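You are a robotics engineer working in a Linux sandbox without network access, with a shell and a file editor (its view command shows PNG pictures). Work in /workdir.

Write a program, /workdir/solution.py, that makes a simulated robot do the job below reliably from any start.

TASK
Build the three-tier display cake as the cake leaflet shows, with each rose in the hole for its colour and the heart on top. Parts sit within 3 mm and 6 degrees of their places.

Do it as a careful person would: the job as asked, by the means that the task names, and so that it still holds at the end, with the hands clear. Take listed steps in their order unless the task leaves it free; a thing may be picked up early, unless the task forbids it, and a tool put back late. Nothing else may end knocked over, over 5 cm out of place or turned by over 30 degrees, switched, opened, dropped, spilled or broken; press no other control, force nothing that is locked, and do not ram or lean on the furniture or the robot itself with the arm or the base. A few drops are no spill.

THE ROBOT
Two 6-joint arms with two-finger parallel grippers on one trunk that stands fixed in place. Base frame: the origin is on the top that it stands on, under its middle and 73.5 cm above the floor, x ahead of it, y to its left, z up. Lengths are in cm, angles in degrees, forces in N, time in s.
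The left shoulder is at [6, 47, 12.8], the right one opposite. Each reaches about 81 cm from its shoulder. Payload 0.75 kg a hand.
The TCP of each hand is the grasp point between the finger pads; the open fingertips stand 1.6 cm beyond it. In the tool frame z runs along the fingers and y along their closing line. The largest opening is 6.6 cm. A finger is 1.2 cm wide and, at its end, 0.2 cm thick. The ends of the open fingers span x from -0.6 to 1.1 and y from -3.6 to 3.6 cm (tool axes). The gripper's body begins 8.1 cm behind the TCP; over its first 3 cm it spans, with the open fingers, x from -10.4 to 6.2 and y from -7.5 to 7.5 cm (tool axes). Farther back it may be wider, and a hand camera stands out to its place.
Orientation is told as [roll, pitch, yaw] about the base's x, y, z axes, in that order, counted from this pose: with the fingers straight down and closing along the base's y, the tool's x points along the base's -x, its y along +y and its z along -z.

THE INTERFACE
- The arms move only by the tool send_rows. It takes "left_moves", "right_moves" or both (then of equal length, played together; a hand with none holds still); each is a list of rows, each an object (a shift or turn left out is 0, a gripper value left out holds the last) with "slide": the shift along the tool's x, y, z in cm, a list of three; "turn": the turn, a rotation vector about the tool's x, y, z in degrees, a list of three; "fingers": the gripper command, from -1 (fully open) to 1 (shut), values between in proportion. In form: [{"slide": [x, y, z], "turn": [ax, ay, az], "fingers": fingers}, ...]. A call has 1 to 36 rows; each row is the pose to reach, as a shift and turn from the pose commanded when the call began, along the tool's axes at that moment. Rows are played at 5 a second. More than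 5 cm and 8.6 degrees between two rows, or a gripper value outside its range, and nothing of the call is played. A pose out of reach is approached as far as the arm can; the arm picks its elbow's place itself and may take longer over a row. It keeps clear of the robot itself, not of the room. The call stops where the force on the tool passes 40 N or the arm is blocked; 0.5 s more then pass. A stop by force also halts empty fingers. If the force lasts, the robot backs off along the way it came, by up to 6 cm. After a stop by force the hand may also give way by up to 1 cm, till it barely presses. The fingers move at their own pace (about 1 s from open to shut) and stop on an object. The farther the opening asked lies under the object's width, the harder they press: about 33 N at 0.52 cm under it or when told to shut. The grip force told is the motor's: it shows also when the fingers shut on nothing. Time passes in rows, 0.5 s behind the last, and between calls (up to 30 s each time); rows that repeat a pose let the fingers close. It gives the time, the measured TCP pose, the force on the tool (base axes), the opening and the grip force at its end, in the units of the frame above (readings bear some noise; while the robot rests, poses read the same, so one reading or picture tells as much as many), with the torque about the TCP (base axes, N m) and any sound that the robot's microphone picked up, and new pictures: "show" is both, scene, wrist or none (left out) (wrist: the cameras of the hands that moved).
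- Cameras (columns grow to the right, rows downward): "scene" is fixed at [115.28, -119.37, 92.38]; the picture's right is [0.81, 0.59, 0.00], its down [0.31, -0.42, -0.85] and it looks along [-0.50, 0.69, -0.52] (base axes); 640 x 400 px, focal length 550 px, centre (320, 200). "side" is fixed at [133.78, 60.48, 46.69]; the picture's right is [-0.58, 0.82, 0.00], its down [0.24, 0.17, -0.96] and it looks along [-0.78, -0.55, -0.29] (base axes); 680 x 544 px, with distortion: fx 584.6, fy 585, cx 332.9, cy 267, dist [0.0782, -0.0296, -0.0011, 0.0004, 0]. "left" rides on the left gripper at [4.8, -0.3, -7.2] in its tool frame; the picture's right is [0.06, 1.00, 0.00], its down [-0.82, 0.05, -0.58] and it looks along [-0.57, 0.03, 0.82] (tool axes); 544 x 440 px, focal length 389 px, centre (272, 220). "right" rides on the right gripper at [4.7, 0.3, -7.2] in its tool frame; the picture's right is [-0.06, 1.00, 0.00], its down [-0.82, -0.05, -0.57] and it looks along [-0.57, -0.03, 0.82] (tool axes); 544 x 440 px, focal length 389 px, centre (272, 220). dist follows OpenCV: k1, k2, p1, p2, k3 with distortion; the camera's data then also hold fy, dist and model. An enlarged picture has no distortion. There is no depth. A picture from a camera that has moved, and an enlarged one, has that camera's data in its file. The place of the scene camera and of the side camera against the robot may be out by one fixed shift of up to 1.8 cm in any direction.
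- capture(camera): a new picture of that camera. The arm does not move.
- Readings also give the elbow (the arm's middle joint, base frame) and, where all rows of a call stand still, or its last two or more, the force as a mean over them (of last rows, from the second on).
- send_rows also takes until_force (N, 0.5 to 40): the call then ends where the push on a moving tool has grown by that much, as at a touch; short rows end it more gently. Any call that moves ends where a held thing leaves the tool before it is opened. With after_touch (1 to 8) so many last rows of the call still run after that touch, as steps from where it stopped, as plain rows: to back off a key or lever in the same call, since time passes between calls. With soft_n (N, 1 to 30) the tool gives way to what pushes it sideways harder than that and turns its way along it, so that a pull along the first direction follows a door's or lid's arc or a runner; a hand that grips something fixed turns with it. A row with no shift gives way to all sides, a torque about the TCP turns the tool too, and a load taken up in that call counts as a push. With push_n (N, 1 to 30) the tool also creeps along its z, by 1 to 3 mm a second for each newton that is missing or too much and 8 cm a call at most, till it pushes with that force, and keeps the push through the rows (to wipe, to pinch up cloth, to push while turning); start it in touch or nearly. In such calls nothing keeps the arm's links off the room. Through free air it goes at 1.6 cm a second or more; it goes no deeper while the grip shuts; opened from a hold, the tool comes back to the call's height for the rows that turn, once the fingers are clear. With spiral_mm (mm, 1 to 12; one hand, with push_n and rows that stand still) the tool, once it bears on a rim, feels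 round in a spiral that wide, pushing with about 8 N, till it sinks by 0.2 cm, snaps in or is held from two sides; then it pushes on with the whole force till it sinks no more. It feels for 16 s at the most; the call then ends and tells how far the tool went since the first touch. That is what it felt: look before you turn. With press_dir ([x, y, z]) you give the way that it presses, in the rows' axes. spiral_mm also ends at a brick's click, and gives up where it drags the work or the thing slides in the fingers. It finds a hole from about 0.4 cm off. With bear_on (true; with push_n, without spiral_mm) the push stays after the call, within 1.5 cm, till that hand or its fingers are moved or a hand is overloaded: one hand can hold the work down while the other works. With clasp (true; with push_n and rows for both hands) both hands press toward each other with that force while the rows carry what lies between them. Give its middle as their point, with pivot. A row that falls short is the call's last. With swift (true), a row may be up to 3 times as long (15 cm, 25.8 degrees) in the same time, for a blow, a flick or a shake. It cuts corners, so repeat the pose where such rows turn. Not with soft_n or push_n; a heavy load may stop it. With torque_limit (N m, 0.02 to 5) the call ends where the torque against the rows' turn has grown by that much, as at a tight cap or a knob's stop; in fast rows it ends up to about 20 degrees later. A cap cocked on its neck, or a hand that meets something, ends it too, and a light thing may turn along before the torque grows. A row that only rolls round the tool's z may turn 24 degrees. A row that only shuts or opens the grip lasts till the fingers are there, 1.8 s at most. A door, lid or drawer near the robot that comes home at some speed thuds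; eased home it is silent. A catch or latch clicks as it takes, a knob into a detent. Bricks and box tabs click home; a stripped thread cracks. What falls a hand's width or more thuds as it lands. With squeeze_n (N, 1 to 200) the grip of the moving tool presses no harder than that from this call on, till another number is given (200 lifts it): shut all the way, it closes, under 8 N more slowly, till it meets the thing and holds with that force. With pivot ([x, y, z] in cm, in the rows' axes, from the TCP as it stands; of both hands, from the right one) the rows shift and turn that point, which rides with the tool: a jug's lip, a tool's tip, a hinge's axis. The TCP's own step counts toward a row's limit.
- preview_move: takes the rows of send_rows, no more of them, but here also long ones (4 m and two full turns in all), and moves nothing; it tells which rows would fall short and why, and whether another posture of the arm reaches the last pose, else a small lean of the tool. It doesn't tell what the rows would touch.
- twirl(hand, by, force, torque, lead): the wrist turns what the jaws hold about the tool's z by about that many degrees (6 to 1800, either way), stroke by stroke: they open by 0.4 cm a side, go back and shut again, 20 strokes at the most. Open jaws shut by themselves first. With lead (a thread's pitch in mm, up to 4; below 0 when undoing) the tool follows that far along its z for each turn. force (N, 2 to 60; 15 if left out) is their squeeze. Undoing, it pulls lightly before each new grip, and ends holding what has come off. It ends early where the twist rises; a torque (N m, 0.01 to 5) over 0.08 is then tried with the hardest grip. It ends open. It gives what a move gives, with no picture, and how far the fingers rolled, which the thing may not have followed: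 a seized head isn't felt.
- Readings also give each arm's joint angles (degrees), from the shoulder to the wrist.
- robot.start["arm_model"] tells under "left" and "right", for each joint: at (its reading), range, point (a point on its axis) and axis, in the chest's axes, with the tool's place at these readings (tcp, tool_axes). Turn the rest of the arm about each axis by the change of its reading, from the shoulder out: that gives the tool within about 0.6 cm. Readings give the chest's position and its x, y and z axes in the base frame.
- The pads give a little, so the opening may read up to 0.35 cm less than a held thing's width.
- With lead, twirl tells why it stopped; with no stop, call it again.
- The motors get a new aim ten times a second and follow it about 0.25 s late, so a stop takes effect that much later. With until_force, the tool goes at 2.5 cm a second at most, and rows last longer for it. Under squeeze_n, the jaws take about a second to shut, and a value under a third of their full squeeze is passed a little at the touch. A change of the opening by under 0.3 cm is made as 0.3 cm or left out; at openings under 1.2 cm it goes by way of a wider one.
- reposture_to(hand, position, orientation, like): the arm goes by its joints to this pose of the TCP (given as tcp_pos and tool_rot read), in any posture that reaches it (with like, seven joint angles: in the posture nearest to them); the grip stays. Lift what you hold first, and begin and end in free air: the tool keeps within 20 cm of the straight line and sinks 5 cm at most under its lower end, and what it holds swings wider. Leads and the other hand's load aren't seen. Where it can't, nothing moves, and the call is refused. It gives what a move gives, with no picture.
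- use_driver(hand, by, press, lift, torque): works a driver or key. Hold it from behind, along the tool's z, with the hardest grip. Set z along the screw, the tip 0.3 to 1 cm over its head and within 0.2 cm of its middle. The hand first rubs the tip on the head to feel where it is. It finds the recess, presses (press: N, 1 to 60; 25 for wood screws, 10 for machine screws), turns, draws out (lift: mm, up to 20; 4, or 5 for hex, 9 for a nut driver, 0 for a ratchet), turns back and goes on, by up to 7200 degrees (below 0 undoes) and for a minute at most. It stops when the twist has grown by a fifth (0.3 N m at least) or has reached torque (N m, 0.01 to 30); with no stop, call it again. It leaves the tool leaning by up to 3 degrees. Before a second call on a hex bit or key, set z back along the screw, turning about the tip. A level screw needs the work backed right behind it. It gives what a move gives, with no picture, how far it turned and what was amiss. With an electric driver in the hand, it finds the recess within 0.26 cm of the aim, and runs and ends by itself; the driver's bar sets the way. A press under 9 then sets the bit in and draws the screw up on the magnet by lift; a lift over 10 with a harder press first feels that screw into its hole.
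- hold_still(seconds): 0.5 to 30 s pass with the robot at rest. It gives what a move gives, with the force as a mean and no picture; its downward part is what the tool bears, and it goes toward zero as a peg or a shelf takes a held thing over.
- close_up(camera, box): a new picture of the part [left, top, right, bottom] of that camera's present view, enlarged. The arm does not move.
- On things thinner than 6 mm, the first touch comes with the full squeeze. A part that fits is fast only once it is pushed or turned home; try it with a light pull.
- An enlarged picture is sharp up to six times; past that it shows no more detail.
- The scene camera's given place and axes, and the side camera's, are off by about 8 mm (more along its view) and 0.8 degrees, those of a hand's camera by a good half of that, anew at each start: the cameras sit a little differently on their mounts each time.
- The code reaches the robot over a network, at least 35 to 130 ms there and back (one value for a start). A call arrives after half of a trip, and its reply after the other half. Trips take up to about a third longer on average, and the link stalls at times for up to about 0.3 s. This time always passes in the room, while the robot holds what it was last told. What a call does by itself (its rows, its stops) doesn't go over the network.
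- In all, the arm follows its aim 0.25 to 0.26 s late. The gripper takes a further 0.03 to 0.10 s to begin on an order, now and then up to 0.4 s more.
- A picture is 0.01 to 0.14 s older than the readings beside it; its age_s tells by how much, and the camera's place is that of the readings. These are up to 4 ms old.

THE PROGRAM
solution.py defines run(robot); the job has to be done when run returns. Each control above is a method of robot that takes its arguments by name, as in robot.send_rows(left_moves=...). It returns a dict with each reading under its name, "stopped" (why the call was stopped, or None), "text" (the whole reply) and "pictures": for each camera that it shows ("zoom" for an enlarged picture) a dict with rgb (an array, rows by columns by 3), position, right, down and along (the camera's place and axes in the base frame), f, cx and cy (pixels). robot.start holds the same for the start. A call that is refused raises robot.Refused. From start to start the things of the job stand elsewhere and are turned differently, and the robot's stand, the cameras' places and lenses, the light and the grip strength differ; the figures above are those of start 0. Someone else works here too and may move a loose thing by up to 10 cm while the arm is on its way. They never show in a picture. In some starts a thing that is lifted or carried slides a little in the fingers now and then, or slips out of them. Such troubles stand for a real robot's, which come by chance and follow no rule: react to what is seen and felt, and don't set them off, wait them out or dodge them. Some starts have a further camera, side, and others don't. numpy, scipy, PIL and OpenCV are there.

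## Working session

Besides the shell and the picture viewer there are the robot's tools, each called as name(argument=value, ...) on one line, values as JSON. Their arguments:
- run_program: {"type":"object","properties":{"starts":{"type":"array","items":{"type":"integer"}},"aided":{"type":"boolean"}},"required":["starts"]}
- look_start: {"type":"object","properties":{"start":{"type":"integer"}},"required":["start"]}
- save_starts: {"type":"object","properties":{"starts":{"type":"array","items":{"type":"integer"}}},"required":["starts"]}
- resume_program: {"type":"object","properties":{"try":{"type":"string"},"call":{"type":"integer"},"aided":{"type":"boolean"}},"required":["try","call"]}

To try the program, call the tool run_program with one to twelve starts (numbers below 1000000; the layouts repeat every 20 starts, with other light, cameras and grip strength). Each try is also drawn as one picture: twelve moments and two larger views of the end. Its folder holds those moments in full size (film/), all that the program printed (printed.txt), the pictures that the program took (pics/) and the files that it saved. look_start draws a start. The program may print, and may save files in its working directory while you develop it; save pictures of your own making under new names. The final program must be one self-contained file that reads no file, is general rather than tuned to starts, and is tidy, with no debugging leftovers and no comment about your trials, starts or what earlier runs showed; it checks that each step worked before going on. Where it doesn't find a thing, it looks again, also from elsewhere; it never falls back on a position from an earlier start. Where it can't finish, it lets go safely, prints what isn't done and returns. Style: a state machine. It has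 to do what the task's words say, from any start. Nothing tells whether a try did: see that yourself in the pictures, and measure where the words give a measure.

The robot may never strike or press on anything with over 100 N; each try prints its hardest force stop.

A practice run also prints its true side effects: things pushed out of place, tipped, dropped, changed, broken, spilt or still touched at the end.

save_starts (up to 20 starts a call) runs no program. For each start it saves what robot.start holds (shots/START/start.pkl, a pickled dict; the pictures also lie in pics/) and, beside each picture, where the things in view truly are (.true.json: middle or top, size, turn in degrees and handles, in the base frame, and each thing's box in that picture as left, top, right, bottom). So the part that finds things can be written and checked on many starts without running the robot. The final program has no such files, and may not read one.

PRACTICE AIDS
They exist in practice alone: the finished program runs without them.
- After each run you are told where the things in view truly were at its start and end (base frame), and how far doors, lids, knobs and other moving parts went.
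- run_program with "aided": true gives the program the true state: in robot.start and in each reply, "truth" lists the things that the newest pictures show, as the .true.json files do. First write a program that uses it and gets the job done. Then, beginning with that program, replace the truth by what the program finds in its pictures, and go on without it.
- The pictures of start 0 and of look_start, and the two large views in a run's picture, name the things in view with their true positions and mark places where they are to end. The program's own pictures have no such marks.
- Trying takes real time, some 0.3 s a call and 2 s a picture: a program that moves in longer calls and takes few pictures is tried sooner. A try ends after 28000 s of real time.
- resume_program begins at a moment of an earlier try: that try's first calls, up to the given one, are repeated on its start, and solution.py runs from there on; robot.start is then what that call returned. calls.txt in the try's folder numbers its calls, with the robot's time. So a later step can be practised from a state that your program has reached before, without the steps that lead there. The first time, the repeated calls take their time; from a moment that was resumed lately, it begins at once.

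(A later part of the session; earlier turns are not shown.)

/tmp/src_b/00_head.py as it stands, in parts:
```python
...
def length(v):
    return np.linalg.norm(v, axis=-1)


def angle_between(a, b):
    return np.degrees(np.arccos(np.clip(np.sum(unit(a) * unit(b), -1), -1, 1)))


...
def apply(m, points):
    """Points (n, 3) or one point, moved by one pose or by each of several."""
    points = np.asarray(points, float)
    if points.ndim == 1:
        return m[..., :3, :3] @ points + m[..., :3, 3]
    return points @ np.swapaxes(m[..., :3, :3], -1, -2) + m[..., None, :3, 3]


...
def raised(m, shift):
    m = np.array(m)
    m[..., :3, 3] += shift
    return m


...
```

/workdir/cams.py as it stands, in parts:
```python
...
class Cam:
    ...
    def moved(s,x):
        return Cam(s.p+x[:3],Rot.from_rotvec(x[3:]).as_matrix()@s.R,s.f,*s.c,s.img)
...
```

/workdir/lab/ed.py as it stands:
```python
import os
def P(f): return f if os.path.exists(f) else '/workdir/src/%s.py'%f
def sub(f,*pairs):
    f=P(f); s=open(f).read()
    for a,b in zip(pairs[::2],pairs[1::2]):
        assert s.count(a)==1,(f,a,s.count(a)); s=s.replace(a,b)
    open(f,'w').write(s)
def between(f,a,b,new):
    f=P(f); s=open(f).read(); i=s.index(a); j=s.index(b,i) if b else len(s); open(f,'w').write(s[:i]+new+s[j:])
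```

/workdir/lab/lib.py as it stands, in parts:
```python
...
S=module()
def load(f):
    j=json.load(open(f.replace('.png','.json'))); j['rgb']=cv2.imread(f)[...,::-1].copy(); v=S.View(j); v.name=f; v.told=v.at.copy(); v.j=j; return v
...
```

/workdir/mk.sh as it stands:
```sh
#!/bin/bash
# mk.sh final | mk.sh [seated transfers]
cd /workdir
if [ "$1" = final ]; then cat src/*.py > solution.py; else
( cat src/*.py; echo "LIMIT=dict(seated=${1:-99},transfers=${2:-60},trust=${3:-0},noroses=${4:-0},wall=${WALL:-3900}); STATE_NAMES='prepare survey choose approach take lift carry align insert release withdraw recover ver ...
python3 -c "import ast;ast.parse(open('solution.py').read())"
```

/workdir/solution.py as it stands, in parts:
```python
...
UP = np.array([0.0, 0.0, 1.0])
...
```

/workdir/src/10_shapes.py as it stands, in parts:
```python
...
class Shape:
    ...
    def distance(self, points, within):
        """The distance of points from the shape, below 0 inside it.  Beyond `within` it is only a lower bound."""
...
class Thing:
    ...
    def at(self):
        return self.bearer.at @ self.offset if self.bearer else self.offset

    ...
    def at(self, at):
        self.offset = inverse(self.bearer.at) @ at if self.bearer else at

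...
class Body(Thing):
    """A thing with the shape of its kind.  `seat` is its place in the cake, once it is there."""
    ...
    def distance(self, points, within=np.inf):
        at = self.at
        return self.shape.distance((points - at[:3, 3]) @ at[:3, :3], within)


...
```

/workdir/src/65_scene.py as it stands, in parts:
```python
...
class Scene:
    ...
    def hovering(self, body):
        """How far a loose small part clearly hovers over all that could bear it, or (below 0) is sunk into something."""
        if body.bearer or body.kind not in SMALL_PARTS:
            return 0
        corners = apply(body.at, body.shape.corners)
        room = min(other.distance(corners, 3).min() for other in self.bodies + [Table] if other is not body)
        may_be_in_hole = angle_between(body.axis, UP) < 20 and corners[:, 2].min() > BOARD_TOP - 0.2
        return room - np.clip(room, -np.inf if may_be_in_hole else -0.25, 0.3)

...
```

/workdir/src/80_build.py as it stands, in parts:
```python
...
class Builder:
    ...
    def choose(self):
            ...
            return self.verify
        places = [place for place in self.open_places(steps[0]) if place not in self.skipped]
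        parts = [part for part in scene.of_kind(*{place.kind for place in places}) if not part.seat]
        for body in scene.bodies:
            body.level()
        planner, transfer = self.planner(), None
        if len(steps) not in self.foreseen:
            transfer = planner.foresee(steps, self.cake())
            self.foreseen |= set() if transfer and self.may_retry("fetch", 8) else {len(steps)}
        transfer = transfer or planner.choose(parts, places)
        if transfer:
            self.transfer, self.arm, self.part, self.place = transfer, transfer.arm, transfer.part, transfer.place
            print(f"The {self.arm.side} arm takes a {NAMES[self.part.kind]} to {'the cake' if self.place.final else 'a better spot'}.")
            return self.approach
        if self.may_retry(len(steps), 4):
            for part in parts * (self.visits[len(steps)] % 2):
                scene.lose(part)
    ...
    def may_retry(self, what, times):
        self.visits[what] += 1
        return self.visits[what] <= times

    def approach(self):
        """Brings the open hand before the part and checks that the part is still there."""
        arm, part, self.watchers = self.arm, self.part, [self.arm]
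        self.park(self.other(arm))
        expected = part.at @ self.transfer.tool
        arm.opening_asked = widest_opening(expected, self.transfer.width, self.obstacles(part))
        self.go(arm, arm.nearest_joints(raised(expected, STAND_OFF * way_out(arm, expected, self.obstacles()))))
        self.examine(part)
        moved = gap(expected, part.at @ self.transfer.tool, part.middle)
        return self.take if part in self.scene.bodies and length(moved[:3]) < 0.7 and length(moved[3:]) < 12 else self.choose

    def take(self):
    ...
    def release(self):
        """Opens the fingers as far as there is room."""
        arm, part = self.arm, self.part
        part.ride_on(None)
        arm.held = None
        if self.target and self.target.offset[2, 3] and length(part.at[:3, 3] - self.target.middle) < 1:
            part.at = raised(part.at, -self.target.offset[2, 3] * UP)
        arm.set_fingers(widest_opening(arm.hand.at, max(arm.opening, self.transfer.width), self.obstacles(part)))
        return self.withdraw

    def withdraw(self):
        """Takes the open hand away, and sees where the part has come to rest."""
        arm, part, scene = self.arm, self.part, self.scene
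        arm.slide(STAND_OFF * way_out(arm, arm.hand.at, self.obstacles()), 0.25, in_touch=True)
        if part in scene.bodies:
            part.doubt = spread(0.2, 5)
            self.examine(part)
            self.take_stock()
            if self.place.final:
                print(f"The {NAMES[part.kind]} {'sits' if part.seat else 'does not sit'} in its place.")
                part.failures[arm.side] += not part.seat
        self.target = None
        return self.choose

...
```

```bash
cd /workdir/lab && sed -n '/^\[584 /,/^\[69[0-9] /p' ../runs/024_start242/trace.txt | grep -v MISSED | cut -c1-165 | tail -42; sed -n '/^\[854 /,/^\[886 /p' ../runs/023_start223/trace.txt | grep -v MISSED | cut -c1-165 | tail -12
```

```text
[716 t1008 cpu179] lift
   look [718, 719] l fit 0.44 hand 0.14/0.2 | part a 0.58 d[-0.    0.02 -0.07] 1 | in hand [-0.06  0.02  0.    0.23  0.69  0.78] w 1.69
[719 t1010 cpu180] choose
[719 t1010 cpu180] carry
[721 t1018 cpu180] watch
   look [723, 724, 725] l fit 0.60 hand 0.04/0.2 r fit 0.63 hand 0.04/0.1 | part a 0.60 d[ 0.08  0.01 -0.05] 2 | to target [-0.42  0.03  2.04] tilt 0.1 yaw 1.9
[725 t1022 cpu181] align
   look [728, 729, 730] l fit 0.57 hand 0.06/0.2 r fit 0.62 hand 0.02/0.1 | part a 0.59 d[-0.03  0.03  0.01] 1 | to target [-0.04  0.11  1.01] tilt 0.5 yaw 0.7
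   look [736, 737, 738] l fit 0.59 hand 0.06/0.1 r fit 0.61 hand 0.04/0.1 | part a 0.57 d[-0.03  0.03  0.  ] 1 | to target [-0.08 -0.04  1.17] tilt 0.4 yaw 0.7
[738 t1033 cpu184] insert
   look [740, 741, 742] l fit 0.55 hand 0.06/0.3 r fit 0.60 hand 0.04/0.2 | part a 0.61 d[ 0.03 -0.06  0.01] 0 | to target [-0.02 -0.04  0.23] tilt 0.1 yaw -0.1
[742 t1036 cpu185] release
[743 t1039 cpu185] withdraw
   look [745, 746, 747] l fit 0.65 hand 0.06/0.1 r fit 0.61 hand 0.02/0.1 | part a 0.66 d[-0.05 -0.01 -0.25] 1 | to place [-0.04 -0.04 -0.01] tilt 0.8
The top tier sits in its place.
[748 t1044 cpu186] choose RESUME 748
The left arm takes a heart to the cake.
[748 t1044 cpu186] approach heart [61.88 18.62  1.97] axis [ 0.66 -0.75 -0.07] tool z [ 0.17 -0.26 -0.95] y [ 0.75  0.66 -0.05] -> [53.75  1.9  25.05] safety 1.17 w 
   look [751, 752] l fit 0.69 hand 0.01/0.1 | part a 0.75 d[0.04 0.04 0.09] 3
[752 t1051 cpu187] take
   look [754, 755] l fit 0.70 hand 0.04/0.1 | part a 0.72 d[-0.01  0.01  0.03] 1
[761 t1064 cpu187] lift
   look [764, 765] l fit 0.72 hand 0.11/0.2 | part a 0.75 d[-0.14 -0.14 -0.04] 2 | in hand [ 0.01  0.   -0.03 -1.08  0.22 -1.53] w 4.40
[765 t1067 cpu188] choose
[765 t1067 cpu188] carry
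[767 t1076 cpu188] watch
   look [769, 770, 771] l fit 0.51 hand 0.07/0.0 r fit 0.56 hand 0.04/0.1 | part a 0.56 d[ 0.21 -0.07  0.04] 1 | to target [ 0.1  -0.31  3.66] tilt 1.0 yaw 0.1
[771 t1080 cpu189] align
   look [774, 775, 776] l fit 0.49 hand 0.04/0.0 r fit 0.54 hand 0.03/0.1 | part a 0.54 d[0.01 0.01 0.02] 1 | to target [0.01 0.01 2.1 ] tilt 0.3 yaw -0.2
[776 t1083 cpu190] insert
   look [778, 779, 780] l fit 0.48 hand 0.07/0.1 r fit 0.52 hand 0.18/0.8 | part a 0.46 d[-0.01  0.05  0.02] 0 | to target [-0.03 -0.02  1.24] tilt 0.8 yaw -0.5
   look [782, 783, 784] l fit 0.39 hand 0.03/0.3 r fit 0.54 hand 0.19/0.9 | part a 0.44 d[ 0.01  0.01 -0.  ] 1 | to target [-0.    0.05  0.06] tilt 0.5 yaw -0.2
[784 t1088 cpu191] release
[785 t1091 cpu191] withdraw
   look [787, 788, 789] l fit 0.67 hand 0.05/0.0 r fit 0.58 hand 0.03/0.1 | part a 0.69 d[-0.02 -0.11 -0.06] 1 | to place [-0.03 -0.06 -0.01] tilt 0.6
The heart sits in its place.
[790 t1096 cpu192] choose RESUME 790
[790 t1096 cpu192] verify
   look [793, 794] l fit 0.59 hand 0.05/0.1
   look [797, 798] r fit 0.58 hand 0.06/0.1
[798 t1113 cpu194] finish
The cake is built.
[867 t1162 cpu223] carry
[869 t1170 cpu223] watch
   look [870, 871] l fit 0.77 hand 0.08/0.2 | part a 0.75 d[-0.01  0.08 -0.03] 0 | to target [-0.39  0.27  2.77] tilt 1.2
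[871 t1170 cpu224] align
   look [877, 878] l fit 0.78 hand 0.04/0.1 | part a 0.60 d[-0.03  0.    0.08] 1 | to target [-0.07 -0.01  1.01] tilt 1.9
[878 t1177 cpu224] insert
   look [880, 881] l fit 0.51 hand 0.01/0.3 | part a 0.58 d[-0.09  0.03 -0.  ] 3 | to target [-0.02 -0.01 -0.72] tilt 3.2
[881 t1180 cpu225] release
[882 t1183 cpu225] withdraw
   look [884, 885] l fit 0.82 hand 0.03/0.2 | part a 0.58 d[-0.29  0.36  0.49] 1 | to place [-0.21  0.28 -0.26] tilt 2.3
The yellow rose does not sit in its place.
[886 t1189 cpu227] choose RESUME 886
```

```bash
cd /workdir/lab && grep -B9 -A6 "does not sit" ../runs/024_start242/trace.txt | grep -v MISSED | cut -c1-165;  grep -B8 -A16 "fingers stopped" ../runs/024_start233/trace.txt | grep -v MISSED | cut -c1-200; grep -B6 -A6 "fingers stopped" ../runs/023_start226/trace.txt | grep -v MISSED | cut -c1-200
```

```text
   look [637, 638] l fit 0.68 hand 0.06/0.1 | part a 0.41 d[-0.06  0.03 -0.03] 2 | to target [-0.05  0.06  1.21] tilt 2.6
   look [648, 649] l fit 0.70 hand 0.05/0.1 | part a 0.45 d[-0.01  0.04 -0.02] 1 | to target [0.   0.09 1.04] tilt 3.2
[649 t896 cpu165] insert
   look [651, 652] l fit 0.74 hand 0.07/0.4 | part a 0.23 d[-0.   -0.1  -0.07] 1 | to target [ 0.08 -0.11 -0.75] tilt 3.1
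[652 t899 cpu166] release
[653 t902 cpu166] withdraw
   look [655, 656] l fit 0.72 hand 0.03/0.1 | part a 0.60 d[-0.3  -0.33  0.53] 2 | to place [-0.16 -0.56 -0.22] tilt 4.1
The yellow rose does not sit in its place.
[657 t907 cpu167] choose RESUME 657
The right arm takes a yellow rose to the cake.
[657 t907 cpu168] approach yellow [ 57.14 -30.47   2.13] axis [0.99 0.01 0.12] tool z [ 0.37  0.   -0.93] y [-0.01  1.    0.  ] -> [52.08 -2.16 14.39] safety 1.27 w 
   look [660, 661] r fit 0.65 hand 0.04/0.2 | part a 0.55 d[-0.02  0.47  0.3 ] 4
[661 t915 cpu169] take
   look [663, 664] r fit 0.70 hand 0.03/0.1 | part a 0.60 d[-0.01  0.03  0.04] 1
   look [675, 676, 677] l fit 0.70 hand 0.03/0.2 r fit 0.59 hand 0.06/0.2 | part a 0.72 d[ 0.06  0.08 -0.04] 1 | to place [-0.    0.02  0.  ] tilt 0.5
The top tier sits in its place.
[678 t925 cpu170] choose RESUME 678
The left arm takes a heart to the cake.
[678 t925 cpu171] approach heart [63.02 26.51  1.62] axis [ 0.17 -0.98 -0.1 ] tool z [ 0.36  0.6  -0.71] y [ 0.82 -0.57 -0.07] -> [43.66 -3.5  25.03] safety 0.43 w 3.8
   look [681, 682] l fit 0.56 hand 0.07/0.0 | part a 0.81 d[-0.15 -0.47  0.27] 1
[682 t935 cpu172] take
   look [684, 685] l fit 0.61 hand 0.05/0.1 | part a 0.81 d[ 0.01 -0.01  0.02] 0
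The fingers stopped at 0.00 cm, not at about 3.8 cm.
[691 t949 cpu172] release
[692 t952 cpu172] withdraw
   look [694, 695] l fit 0.58 hand 0.05/0.0 | part a 0.82 d[-0.27  0.07  0.1 ] 2 | to place [ 18.7   32.53 -22.79] tilt 96.1
The heart does not sit in its place.
[696 t957 cpu173] choose RESUME 696
The left arm takes a heart to the cake.
[696 t957 cpu174] approach heart [62.87 26.04  1.91] axis [ 0.17 -0.98 -0.11] tool z [ 0.03 -0.27 -0.96] y [ 0.99  0.17 -0.01] -> [43.66 -3.5  25.03] safety 1.23 w 4.5
   look [698, 699] l fit 0.65 hand 0.03/0.1 | part a 0.65 d[0.03 0.01 0.09] 1
[699 t961 cpu175] take
   look [704, 705] l fit 0.67 hand 0.03/0.1 | part a 0.70 d[-0.    0.01 -0.  ] 0
[711 t978 cpu175] lift
   look [714, 715] l fit 0.72 hand 0.06/0.1 | part a 0.73 d[ 0.02  0.03 -0.02] 1 | in hand [ 0.11  0.    0.05 -0.16  0.06  0.66] w 4.38
[715 t981 cpu176] choose
[715 t981 cpu176] carry
[717 t990 cpu176] watch
[180 t263 cpu64] choose RESUME 180
The right arm takes a red rose to the cake.
[180 t263 cpu67] approach red [ 47.54 -24.09   2.34] axis [-1.   -0.02  0.05] tool z [-0.05 -0.03 -1.  ] y [ 0.02 -1.    0.03] -> [48.35 -8.87  5.34] safety 0.79 w 2.6
   look [182, 183] r fit 0.63 hand 0.04/0.1 | part a 0.71 d[-0.01 -0.03 -0.02] 1
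[183 t269 cpu68] take
   look [185, 186] r fit 0.64 hand 0.07/0.2 | part a 0.70 d[0.01 0.01 0.01] 0
The fingers stopped at 3.37 cm, not at about 2.6 cm.
[188 t281 cpu68] release
[189 t283 cpu68] withdraw
   look [191, 192] r fit 0.68 hand 0.06/0.1 | part a 0.74 d[-0.   -0.11 -0.  ] 0 | to place [  1.04 -15.18  -3.1 ] tilt 86.4
The red rose does not sit in its place.
[193 t288 cpu69] choose RESUME 193
The right arm takes a red rose to the cake.
```

```bash
cd /workdir/lab && cat > t1.py <<'E'
from lib import *
import collections
R=collections.defaultdict(list)
for run in sorted(glob.glob('/workdir/runs/02[034]_*')):
    K=pickle.load(open(run+'/looks.pkl','rb'))
    for k in K:
        if k['tag']!='take': continue
        B=[S.Body(x[0],x[1]) for x in k['bodies']]; tip=S.apply(k['at'],[0,0,11])
        b=min([b for b in B if b.kind in S.SUNK],key=lambda b:S.length(b.middle-tip))
        if b.kind not in S.SMALL_PARTS: continue
        c=S.apply(b.at,b.shape.corners); room=min(o.distance(c,3).min() for o in B+[S.Table] if o is not b); t=S.angle_between(b.axis,S.UP)
        R[('rose' if b.kind in S.ROSES else b.kind,'up' if t<10 else 'lean' if t<70 else 'lie' if t<110 else 'down')].append(room)
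for k,v in sorted(R.items()): print(k,len(v),np.percentile(v,[0,10,50,90,100]))
E
python3 t1.py
```

```text
('heart', 'lie') 83 [-0.25 -0.07  0.02  0.09  0.12]
('heart', 'up') 8 [-0.49 -0.46 -0.36  0.1   0.11]
('pillar', 'lean') 8 [-0.01 -0.01 -0.    0.01  0.01]
('pillar', 'lie') 24 [-0.1  -0.04 -0.01  0.02  0.03]
('pillar', 'up') 272 [-1.8  -1.79  0.03  0.07  0.25]
('rose', 'down') 17 [-0.14 -0.08  0.01  0.08  0.09]
('rose', 'lean') 36 [-0.1  -0.08  0.01  0.3   0.48]
('rose', 'lie') 37 [-0.15 -0.13 -0.06 -0.    0.02]
('rose', 'up') 377 [-1.67 -0.12 -0.05 -0.01  0.37]
```

```bash
cd /workdir/lab && cat > e1.py <<'E'
from ed import *
sub('65_scene','else -0.25, 0.3)','else -0.12, 0.3)')
sub('80_build','''        if self.target and self.target.offset[2, 3] and length(part.at[:3, 3] - self.target.middle) < 1:
            part.at = raised(part.at, -self.target.offset[2, 3] * UP)
''','''        if self.target and self.place.sunk:
            part.at = raised(part.at, (self.place.middle - part.at[:3, 3]) * UP)
''','''        return self.take if part in self.scene.bodies and length(moved[:3]) < 0.7 and length(moved[3:]) < 12 else self.choose
''','''        if part not in self.scene.bodies or length(moved[:3]) > 0.7 or length(moved[3:]) > 12:
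            return self.choose
        return self.choose if self.transfer.safety < 0.7 and self.may_retry(("second thought", part), 1) else self.take
''','''        arm, part, self.watchers = self.arm, self.part, [self.arm]
''','''        arm, part, self.watchers, self.target = self.arm, self.part, [self.arm], None
''','''            if self.place.final:
                print(f"The {NAMES[part.kind]} {'sits' if part.seat else 'does not sit'} in its place.")
                part.failures[arm.side] += not part.seat
        self.target = None
''','''            if self.target and self.place.final:
                print(f"The {NAMES[part.kind]} {'sits' if part.seat else 'does not sit'} in its place.")
                part.failures[arm.side] += not part.seat
''')
E
python3 e1.py; cd ..; WALL=4800 ./mk.sh 99 34 0 0; cat src/25_net.py src/30_views.py
```

```text
# ---------------------------------------------------------------------------------------------- labelling pixels

class Labeller:
    """A small U-Net that tells how likely each 2 x 2 pixels of a picture show each label."""

    def __init__(self, packed):
        data = zlib.decompress(base64.b85decode("".join(packed.split())))
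        self.layers, start = [], 0
        while start < len(data):
            rows, columns = map(int, np.frombuffer(data, "<u2", 2, start))
            scale, bias = np.frombuffer(data, "<f4", 2 * columns, start + 4).reshape(2, -1)
            start += 4 + 8 * columns
            self.layers.append((np.frombuffer(data, np.int8, rows * columns, start).reshape(rows, -1) * scale, bias))
            start += rows * columns

    def scores(self, rgb):
        layers = iter(self.layers)

        def convolve(x, stride=1):
            weights, bias = next(layers)
            if len(weights) > x.shape[2]:
                windows = sliding_window_view(np.pad(x, ((1, 1), (1, 1), (0, 0))), (3, 3), (0, 1))
                x = windows[::stride, ::stride].transpose(0, 1, 3, 4, 2)
            return (x.reshape(-1, len(weights)) @ weights + bias).reshape(*x.shape[:2], -1)

        height, width = rgb.shape[0] // 2, rgb.shape[1] // 2
        x = ((rgb.astype(np.float32) - 128) / 64).reshape(height, 2, width, 2, 3).swapaxes(1, 2)
        levels = [np.maximum(convolve(x.reshape(height, width, 12)), 0)]
        for _ in range(4):
            x = np.maximum(convolve(levels[-1], 2), 0)
            levels.append(np.maximum(x + convolve(x), 0))
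        x = levels.pop()
        while levels:
            x = np.maximum(cv2.resize(convolve(x), None, fx=2, fy=2) + levels.pop(), 0)
            x = np.maximum(x + convolve(x), 0)
        return convolve(x)

    def chances(self, rgb):
        height, width = rgb.shape[:2]
        padded = np.pad(rgb, ((0, -height % 32), (0, -width % 32), (0, 0)), "edge")
        scores = (self.scores(padded) + self.scores(padded[:, ::-1])[:, ::-1])[:height // 2, :width // 2] / 2
        odds = np.exp(scores - scores.max(2, keepdims=True))
        return odds / odds.sum(2, keepdims=True)

# ---------------------------------------------------------------------------------------------- pictures

def camera_pose(picture):
    axes = np.column_stack([picture["right"], picture["down"], picture["along"]])
    return pose(picture["position"], Rotation.from_matrix(axes).as_matrix())


class View(Thing):
    """A labelled picture at the pose of its camera (axes: right, down, along), with the robot's parts in its way."""

    def __init__(self, picture, bearer=None, offset=np.eye(4)):
        super().__init__(bearer.at @ offset if bearer else camera_pose(picture), spread(1.5, 1), bearer)
        self.f, self.centre = picture["f"], np.array([picture["cx"], picture["cy"]]) - 0.5
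        self.rgb = np.asarray(picture["rgb"])
        self.size = np.array(self.rgb.shape[1::-1])
        self.riders, self.obstacles, self.arm, self.is_sure = [], [], None, True

    def chances(self):
        return LABELLER.chances(self.rgb)

    def tones(self):
        """The brightness and two colour differences, smoothed a little."""
        mix = np.array([[0.27, 0.27, 0.27], [1.4, 0, -1.4], [0.8, -1.6, 0.8]], np.float32)
        return cv2.GaussianBlur(self.rgb @ mix.T, (0, 0), 0.8)

    @property
    def eye(self):
        return self.at[:3, 3]

    def local(self, points):
        at = self.at
        return (points - at[:3, 3]) @ at[:3, :3]

    def project(self, points):
        p = self.local(points)
        return p[..., :2] / np.maximum(p[..., 2:], 1e-3) * self.f + self.centre

    def rays(self, pixels):
        flat = (np.asarray(pixels, float) - self.centre) / self.f
        return unit(np.concatenate([flat, np.ones(flat.shape[:-1] + (1,))], -1)) @ self.at[:3, :3].T

    def shows(self, points, border=0):
        pixels = self.project(points)
        inside = ((pixels >= border) & (pixels <= self.size - 1 - border)).all(-1)
        return inside & (self.local(points)[..., 2] > 1)

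    def may_show(self, body):
        p = self.local(body.middle)
        slopes = np.vstack([-self.centre, self.size - self.centre]) / self.f
        beyond = (p[:2] - slopes * p[2]) * [[-1], [1]] / np.hypot(1, slopes)
        return max(beyond.max(), -p[2]) < body.radius

    def chances_at(self, pixels):
        """The chances of the labels at a table of pixels; outside the picture they are all 0."""
        return cv2.remap(self.chances, (pixels.astype(np.float32) - 0.5) / 2, None, cv2.INTER_LINEAR)

    def chances_in_sight(self, points, bodies):
        """The chances of the labels at points; they are all 0 where the bodies or the robot hide a point."""
        pixels = self.project(points)
        far = cast_all([body for body in bodies if self.may_show(body)] + self.screens(), self.eye, self.rays(pixels))[0]
        return self.chances_at(pixels[None])[0] * (self.shows(points) & (far > length(points - self.eye) - 0.1))[:, None]

    def detail(self, thing):
        """How far the view is fine enough to judge a thing by, from 0 to 1."""
        return self.is_sure * np.clip(self.f / length(thing.middle - self.eye) / 8 - 1, 0, 1)

    def screens(self):
        """The parts of the robot that may hide things."""
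        return [Body(kind, self.at @ at) for kind, at in self.riders] + self.obstacles


class Outline:
    """Points on a body where the label changes in a view, with the normals in the picture."""

    def __init__(self, body, view, others=(), spacing=5.0):
        eye = apply(inverse(body.at), view.eye)
        away = max(length(eye - body.shape.middle), 0.6 * body.shape.radius)
        own, tangents = body.shape.curves(eye, spacing * away / view.f)
        seen = view.shows(apply(body.at, own), 3)
        own, tangents = own[seen], tangents[seen]
        points = apply(body.at, own)
        pixels = view.project(points)
        normals = unit(view.project(apply(body.at, own + 1e-3 * tangents)) - pixels)[:, ::-1] * [1, -1]
        sides = body.cast(view.eye, view.rays(np.vstack([pixels - 0.25 * normals, pixels + 0.25 * normals])))[1]
        sides = np.where(sides == OTHER, NOTHING, sides).reshape(2, -1)
        normals[sides[0] < sides[1]] *= -1
        keep = sides[0] != sides[1]
        if keep.any():
            count, away = keep.sum(), length(points[keep] - view.eye)
            near = np.vstack([pixels[keep] - 2 * normals[keep], pixels[keep] + 2 * normals[keep]])
            far = cast_all([other for other in others if other is not body], view.eye, view.rays(near))[0]
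            keep[keep] = far.reshape(2, count).min(0) > away - 0.15 - 0.005 * away
        self.body, self.view = body, view
        self.own, self.normals = own[keep], normals[keep]
        self.inner, self.outer = sides.max(0)[keep], sides.min(0)[keep]
        self.found, self.strength = pixels[keep], np.zeros(len(self.own))

    def contrast(self):
        """For each point what the labels count: 1 if they belong inside of the edge, -1 if outside."""
        labels = np.arange(LABEL_COUNT)
        inside, outside = labels == self.inner[:, None], labels == self.outer[:, None]
        rim = self.outer == NOTHING
        if self.body.kind in SMALL_PARTS:
            inside[rim] = np.isin(labels, self.body.shape.labels)
        outside[rim] = ~inside[rim] & ((labels != FINGER) | (self.body.kind in SMALL_PARTS))
        return inside.astype(np.float32) - outside

    def seek(self, reach):
        """Looks along each normal for the place where the inner label gives way to the outer one."""
        step = 1 if reach < 9 else 2
        offsets = np.arange(-reach - 3 * step, reach + 3.1 * step, step)
        pixels = self.view.project(apply(self.body.at, self.own))
        chances = self.view.chances_at(pixels[:, None] + offsets[:, None] * self.normals[:, None])
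        profile = (chances @ self.contrast()[:, :, None])[..., 0]
        runs = sliding_window_view(profile, 6, 1)
        strength = np.minimum(runs[..., :3].max(2), -runs[..., 3:].min(2)) * (runs[..., 2] > 0) * (runs[..., 3] <= 0)
        best = np.arange(len(pixels)), (strength * np.exp(-(offsets[2:-3] / reach) ** 2)).argmax(1)
        before, after = runs[best][:, 2:4].T
        offset = offsets[2:-3][best[1]] + step * np.clip(before / np.maximum(before - after, 1e-6), 0, 1)
        self.found, self.strength = pixels + offset[:, None] * self.normals, np.maximum(strength[best], 0)
        if reach < 6 and (crisp := np.flatnonzero(np.isin(self.inner, CRISP_LABELS))).size:
            self.sharpen(crisp, pixels[crisp], reach)
        return self

    def sharpen(self, some, pixels, reach):
        """Prefers for some of the points an edge in the picture itself, where the labels allow of one."""
        offsets, normals = np.arange(-reach - 1.5, reach + 1.6, 0.5), self.normals[some, None]
        line = (pixels[:, None] + offsets[:, None] * normals).astype(np.float32)
        along = (normals[..., ::-1] * [1, -1]).astype(np.float32)
        tones = np.mean([cv2.remap(self.view.tones, line + side * along, None, cv2.INTER_LINEAR, None, cv2.BORDER_REPLICATE)
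                         for side in (-1, 0, 1)], 0)
        slope = length(tones[:, 3:-1] - tones[:, 1:-3])
        before, peak, after = slope[:, :-2], slope[:, 1:-1], slope[:, 2:]
        chances, contrast = self.view.chances_at(line), self.contrast()[some, :, None]
        allowed = np.minimum(4 * (chances[:, :-6] @ (contrast > 0)) * (chances[:, 6:] @ (contrast < 0)), 1)[..., 0]
        strength = allowed * np.clip((peak - 1.5) / 5, 0, 1) * (peak > before) * (peak >= after)
        best = np.arange(len(some)), (strength * peak ** 0.3 * np.exp(-(offsets[3:-3] / reach) ** 2)).argmax(1)
        offset = offsets[3:-3][best[1]] + 0.25 * (after - before)[best] / np.maximum((2 * peak - before - after)[best], 1e-6)
        better = strength[best] > 0.5 * self.strength[some]
        self.found[some[better]] = (pixels + offset[:, None] * normals[:, 0])[better]
        self.strength[some] = np.maximum(strength[best], 0.5 * self.strength[some])

    def misfit(self):
        """The points, how far each lies from its edge (px), how that changes as it moves, and how much is usual."""
        points = apply(self.body.at, self.own)
        view = self.view
        p = view.local(points)
        error = ((view.project(points) - self.found) * self.normals).sum(1)
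        sideways = (self.normals * p[:, :2]).sum(1) / p[:, 2]
        rate = np.column_stack([self.normals, -sideways]) * (view.f / p[:, 2:]) @ view.at[:3, :3].T
        return points, error, rate, np.hypot(0.6, LABEL_BLUR[self.inner] * view.f / p[:, 2])

    def matched(self):
        """For each point how surely it lies on its edge."""
        _, error, _, usual = self.misfit()
        return self.strength * np.exp(-(error / usual) ** 2 / 8)


def step_rates(points, rate, about):
    """How the misfit changes with a step (as in nudged) of the points about a centre."""
    return np.hstack([rate, np.radians(np.cross(points - about, rate))])


def outlines_of(views, bodies, others, spacing=6.0):
    result = []
    for view in views:
        shown = [body for body in others if view.may_show(body)] + view.screens()
        result += [Outline(body, view, shown, spacing) for body in bodies if view.may_show(body)]
    return [outline for outline in result if len(outline.own)]


def adjust(views, bodies, free, reaches, others=None, start=None):
    """Moves the free things till the bodies' outlines lie on the edges of the labels, and lessens their doubt.

    Their present poses and doubts are the prior; `start` may give other poses to begin from.  It returns the outlines.
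    """
    slots = {item: np.arange(6 * i, 6 * i + 6) for i, item in enumerate(free)}
    priors = [(Thing(item.at, bearer=item.bearer), np.linalg.inv(item.doubt)) for item in free]
    for item, at in zip(free, start or ()):
        item.at = at
    for reach in reaches:
        outlines = [outline.seek(reach) for outline in outlines_of(views, bodies, bodies if others is None else others)]
        for share in (0.5, 0.3, 0.2):
            matrix, slope = np.zeros((6 * len(free),) * 2), np.zeros(6 * len(free))
            for outline in outlines:
                seen, seeing = outline.body.chain(), outline.view.chain()
                movers = [(item, 1) for item in seen if item in slots and item not in seeing]
                movers += [(item, -1) for item in seeing if item in slots and item not in seen]
                if movers:
                    points, error, rate, usual = outline.misfit()
                    scale = np.maximum(usual, share * reach / 2)
                    weight = outline.strength / (scale * (1 + (error / scale) ** 2 / 6)) ** 2
                    weight /= 1 + outline.strength.sum() / (10 + 8 * outline.body.radius)
                    rates = np.hstack([sign * step_rates(points, rate, item.middle) for item, sign in movers])
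                    slot = np.concatenate([slots[item] for item, _ in movers])
                    matrix[np.ix_(slot, slot)] += rates.T @ (rates * weight[:, None])
                    slope[slot] += rates.T @ (weight * error)
            for item, (prior, firmness) in zip(free, priors):
                matrix[np.ix_(slots[item], slots[item])] += firmness
                slope[slots[item]] -= firmness @ gap(item.at, prior.at, item.middle)
            doubt = np.linalg.inv(matrix)
            for item, step in zip(free, (-doubt @ slope).reshape(-1, 6)):
                item.at = nudged(item.at, step, item.middle)
    for item in free:
        item.doubt = doubt[np.ix_(slots[item], slots[item])]
    return outlines


def agreement(outlines):
    """The share of the outlines' points that lie on their edges."""
    return sum(outline.matched().sum() for outline in outlines) / (sum(len(outline.own) for outline in outlines) + 5)


def rough_camera(view, bodies):
    """The pose of the camera, within its doubt, at which the bodies best cover their labels."""
    random = np.random.default_rng(0)
    rays = view.rays(random.uniform(-20, view.size + 20, (8000, 2)))
    far, label, _ = cast_all([body for body in bodies if view.may_show(body)], view.eye, rays)
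    far = np.minimum(far, view.eye[2] / np.maximum(-rays[:, 2], 0.05))
    label = np.maximum(label, OTHER)
    odds = np.bincount(label)[label] ** -0.7
    chosen = random.choice(len(rays), 700, replace=False, p=odds / odds.sum())
    points, label = view.eye + rays[chosen] * far[chosen, None], label[chosen]
    telling = view.chances.sum(2) - view.chances[..., FINGER]
    root, draws = np.linalg.cholesky(view.doubt), random.normal(0, 1.2, (500, 6))
    for size in (0.7, 0.5, 0.35, 0.25, 0.15, 0.1, 0):
        steps = draws @ root.T
        seen = apply(inverse(pose(view.eye + steps[:, :3], turn(steps[:, 3:]) @ view.at[:3, :3])), points)
        cells = ((seen[..., :2] / np.maximum(seen[..., 2:], 0.1) * view.f + view.centre + 0.5) // 2).astype(int)
        column, row = np.moveaxis(np.clip(cells, 0, view.size // 2 - 1), -1, 0)
        inside = (column == cells[..., 0]) & (row == cells[..., 1])
        fit = (inside * (view.chances[row, column, label] - 0.8 * telling[row, column])).mean(1)
        best = draws[np.argsort(0.0015 * (draws ** 2).sum(1) - fit)[:15]]
        draws = np.vstack([best, np.tile(best, (12, 1)) + random.normal(0, size, (180, 6))])
    return nudged(view.at, root @ draws[0])
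```

```bash
cd /workdir && sed -i 's/may_retry("fetch", 8)/may_retry("fetch", 12)/' src/80_build.py && WALL=4800 ./mk.sh 99 36 0 0; free -m | head -2
```

```text
               total        used        free      shared  buff/cache   available
Mem:            3984         540        2949          13         748        3444
```

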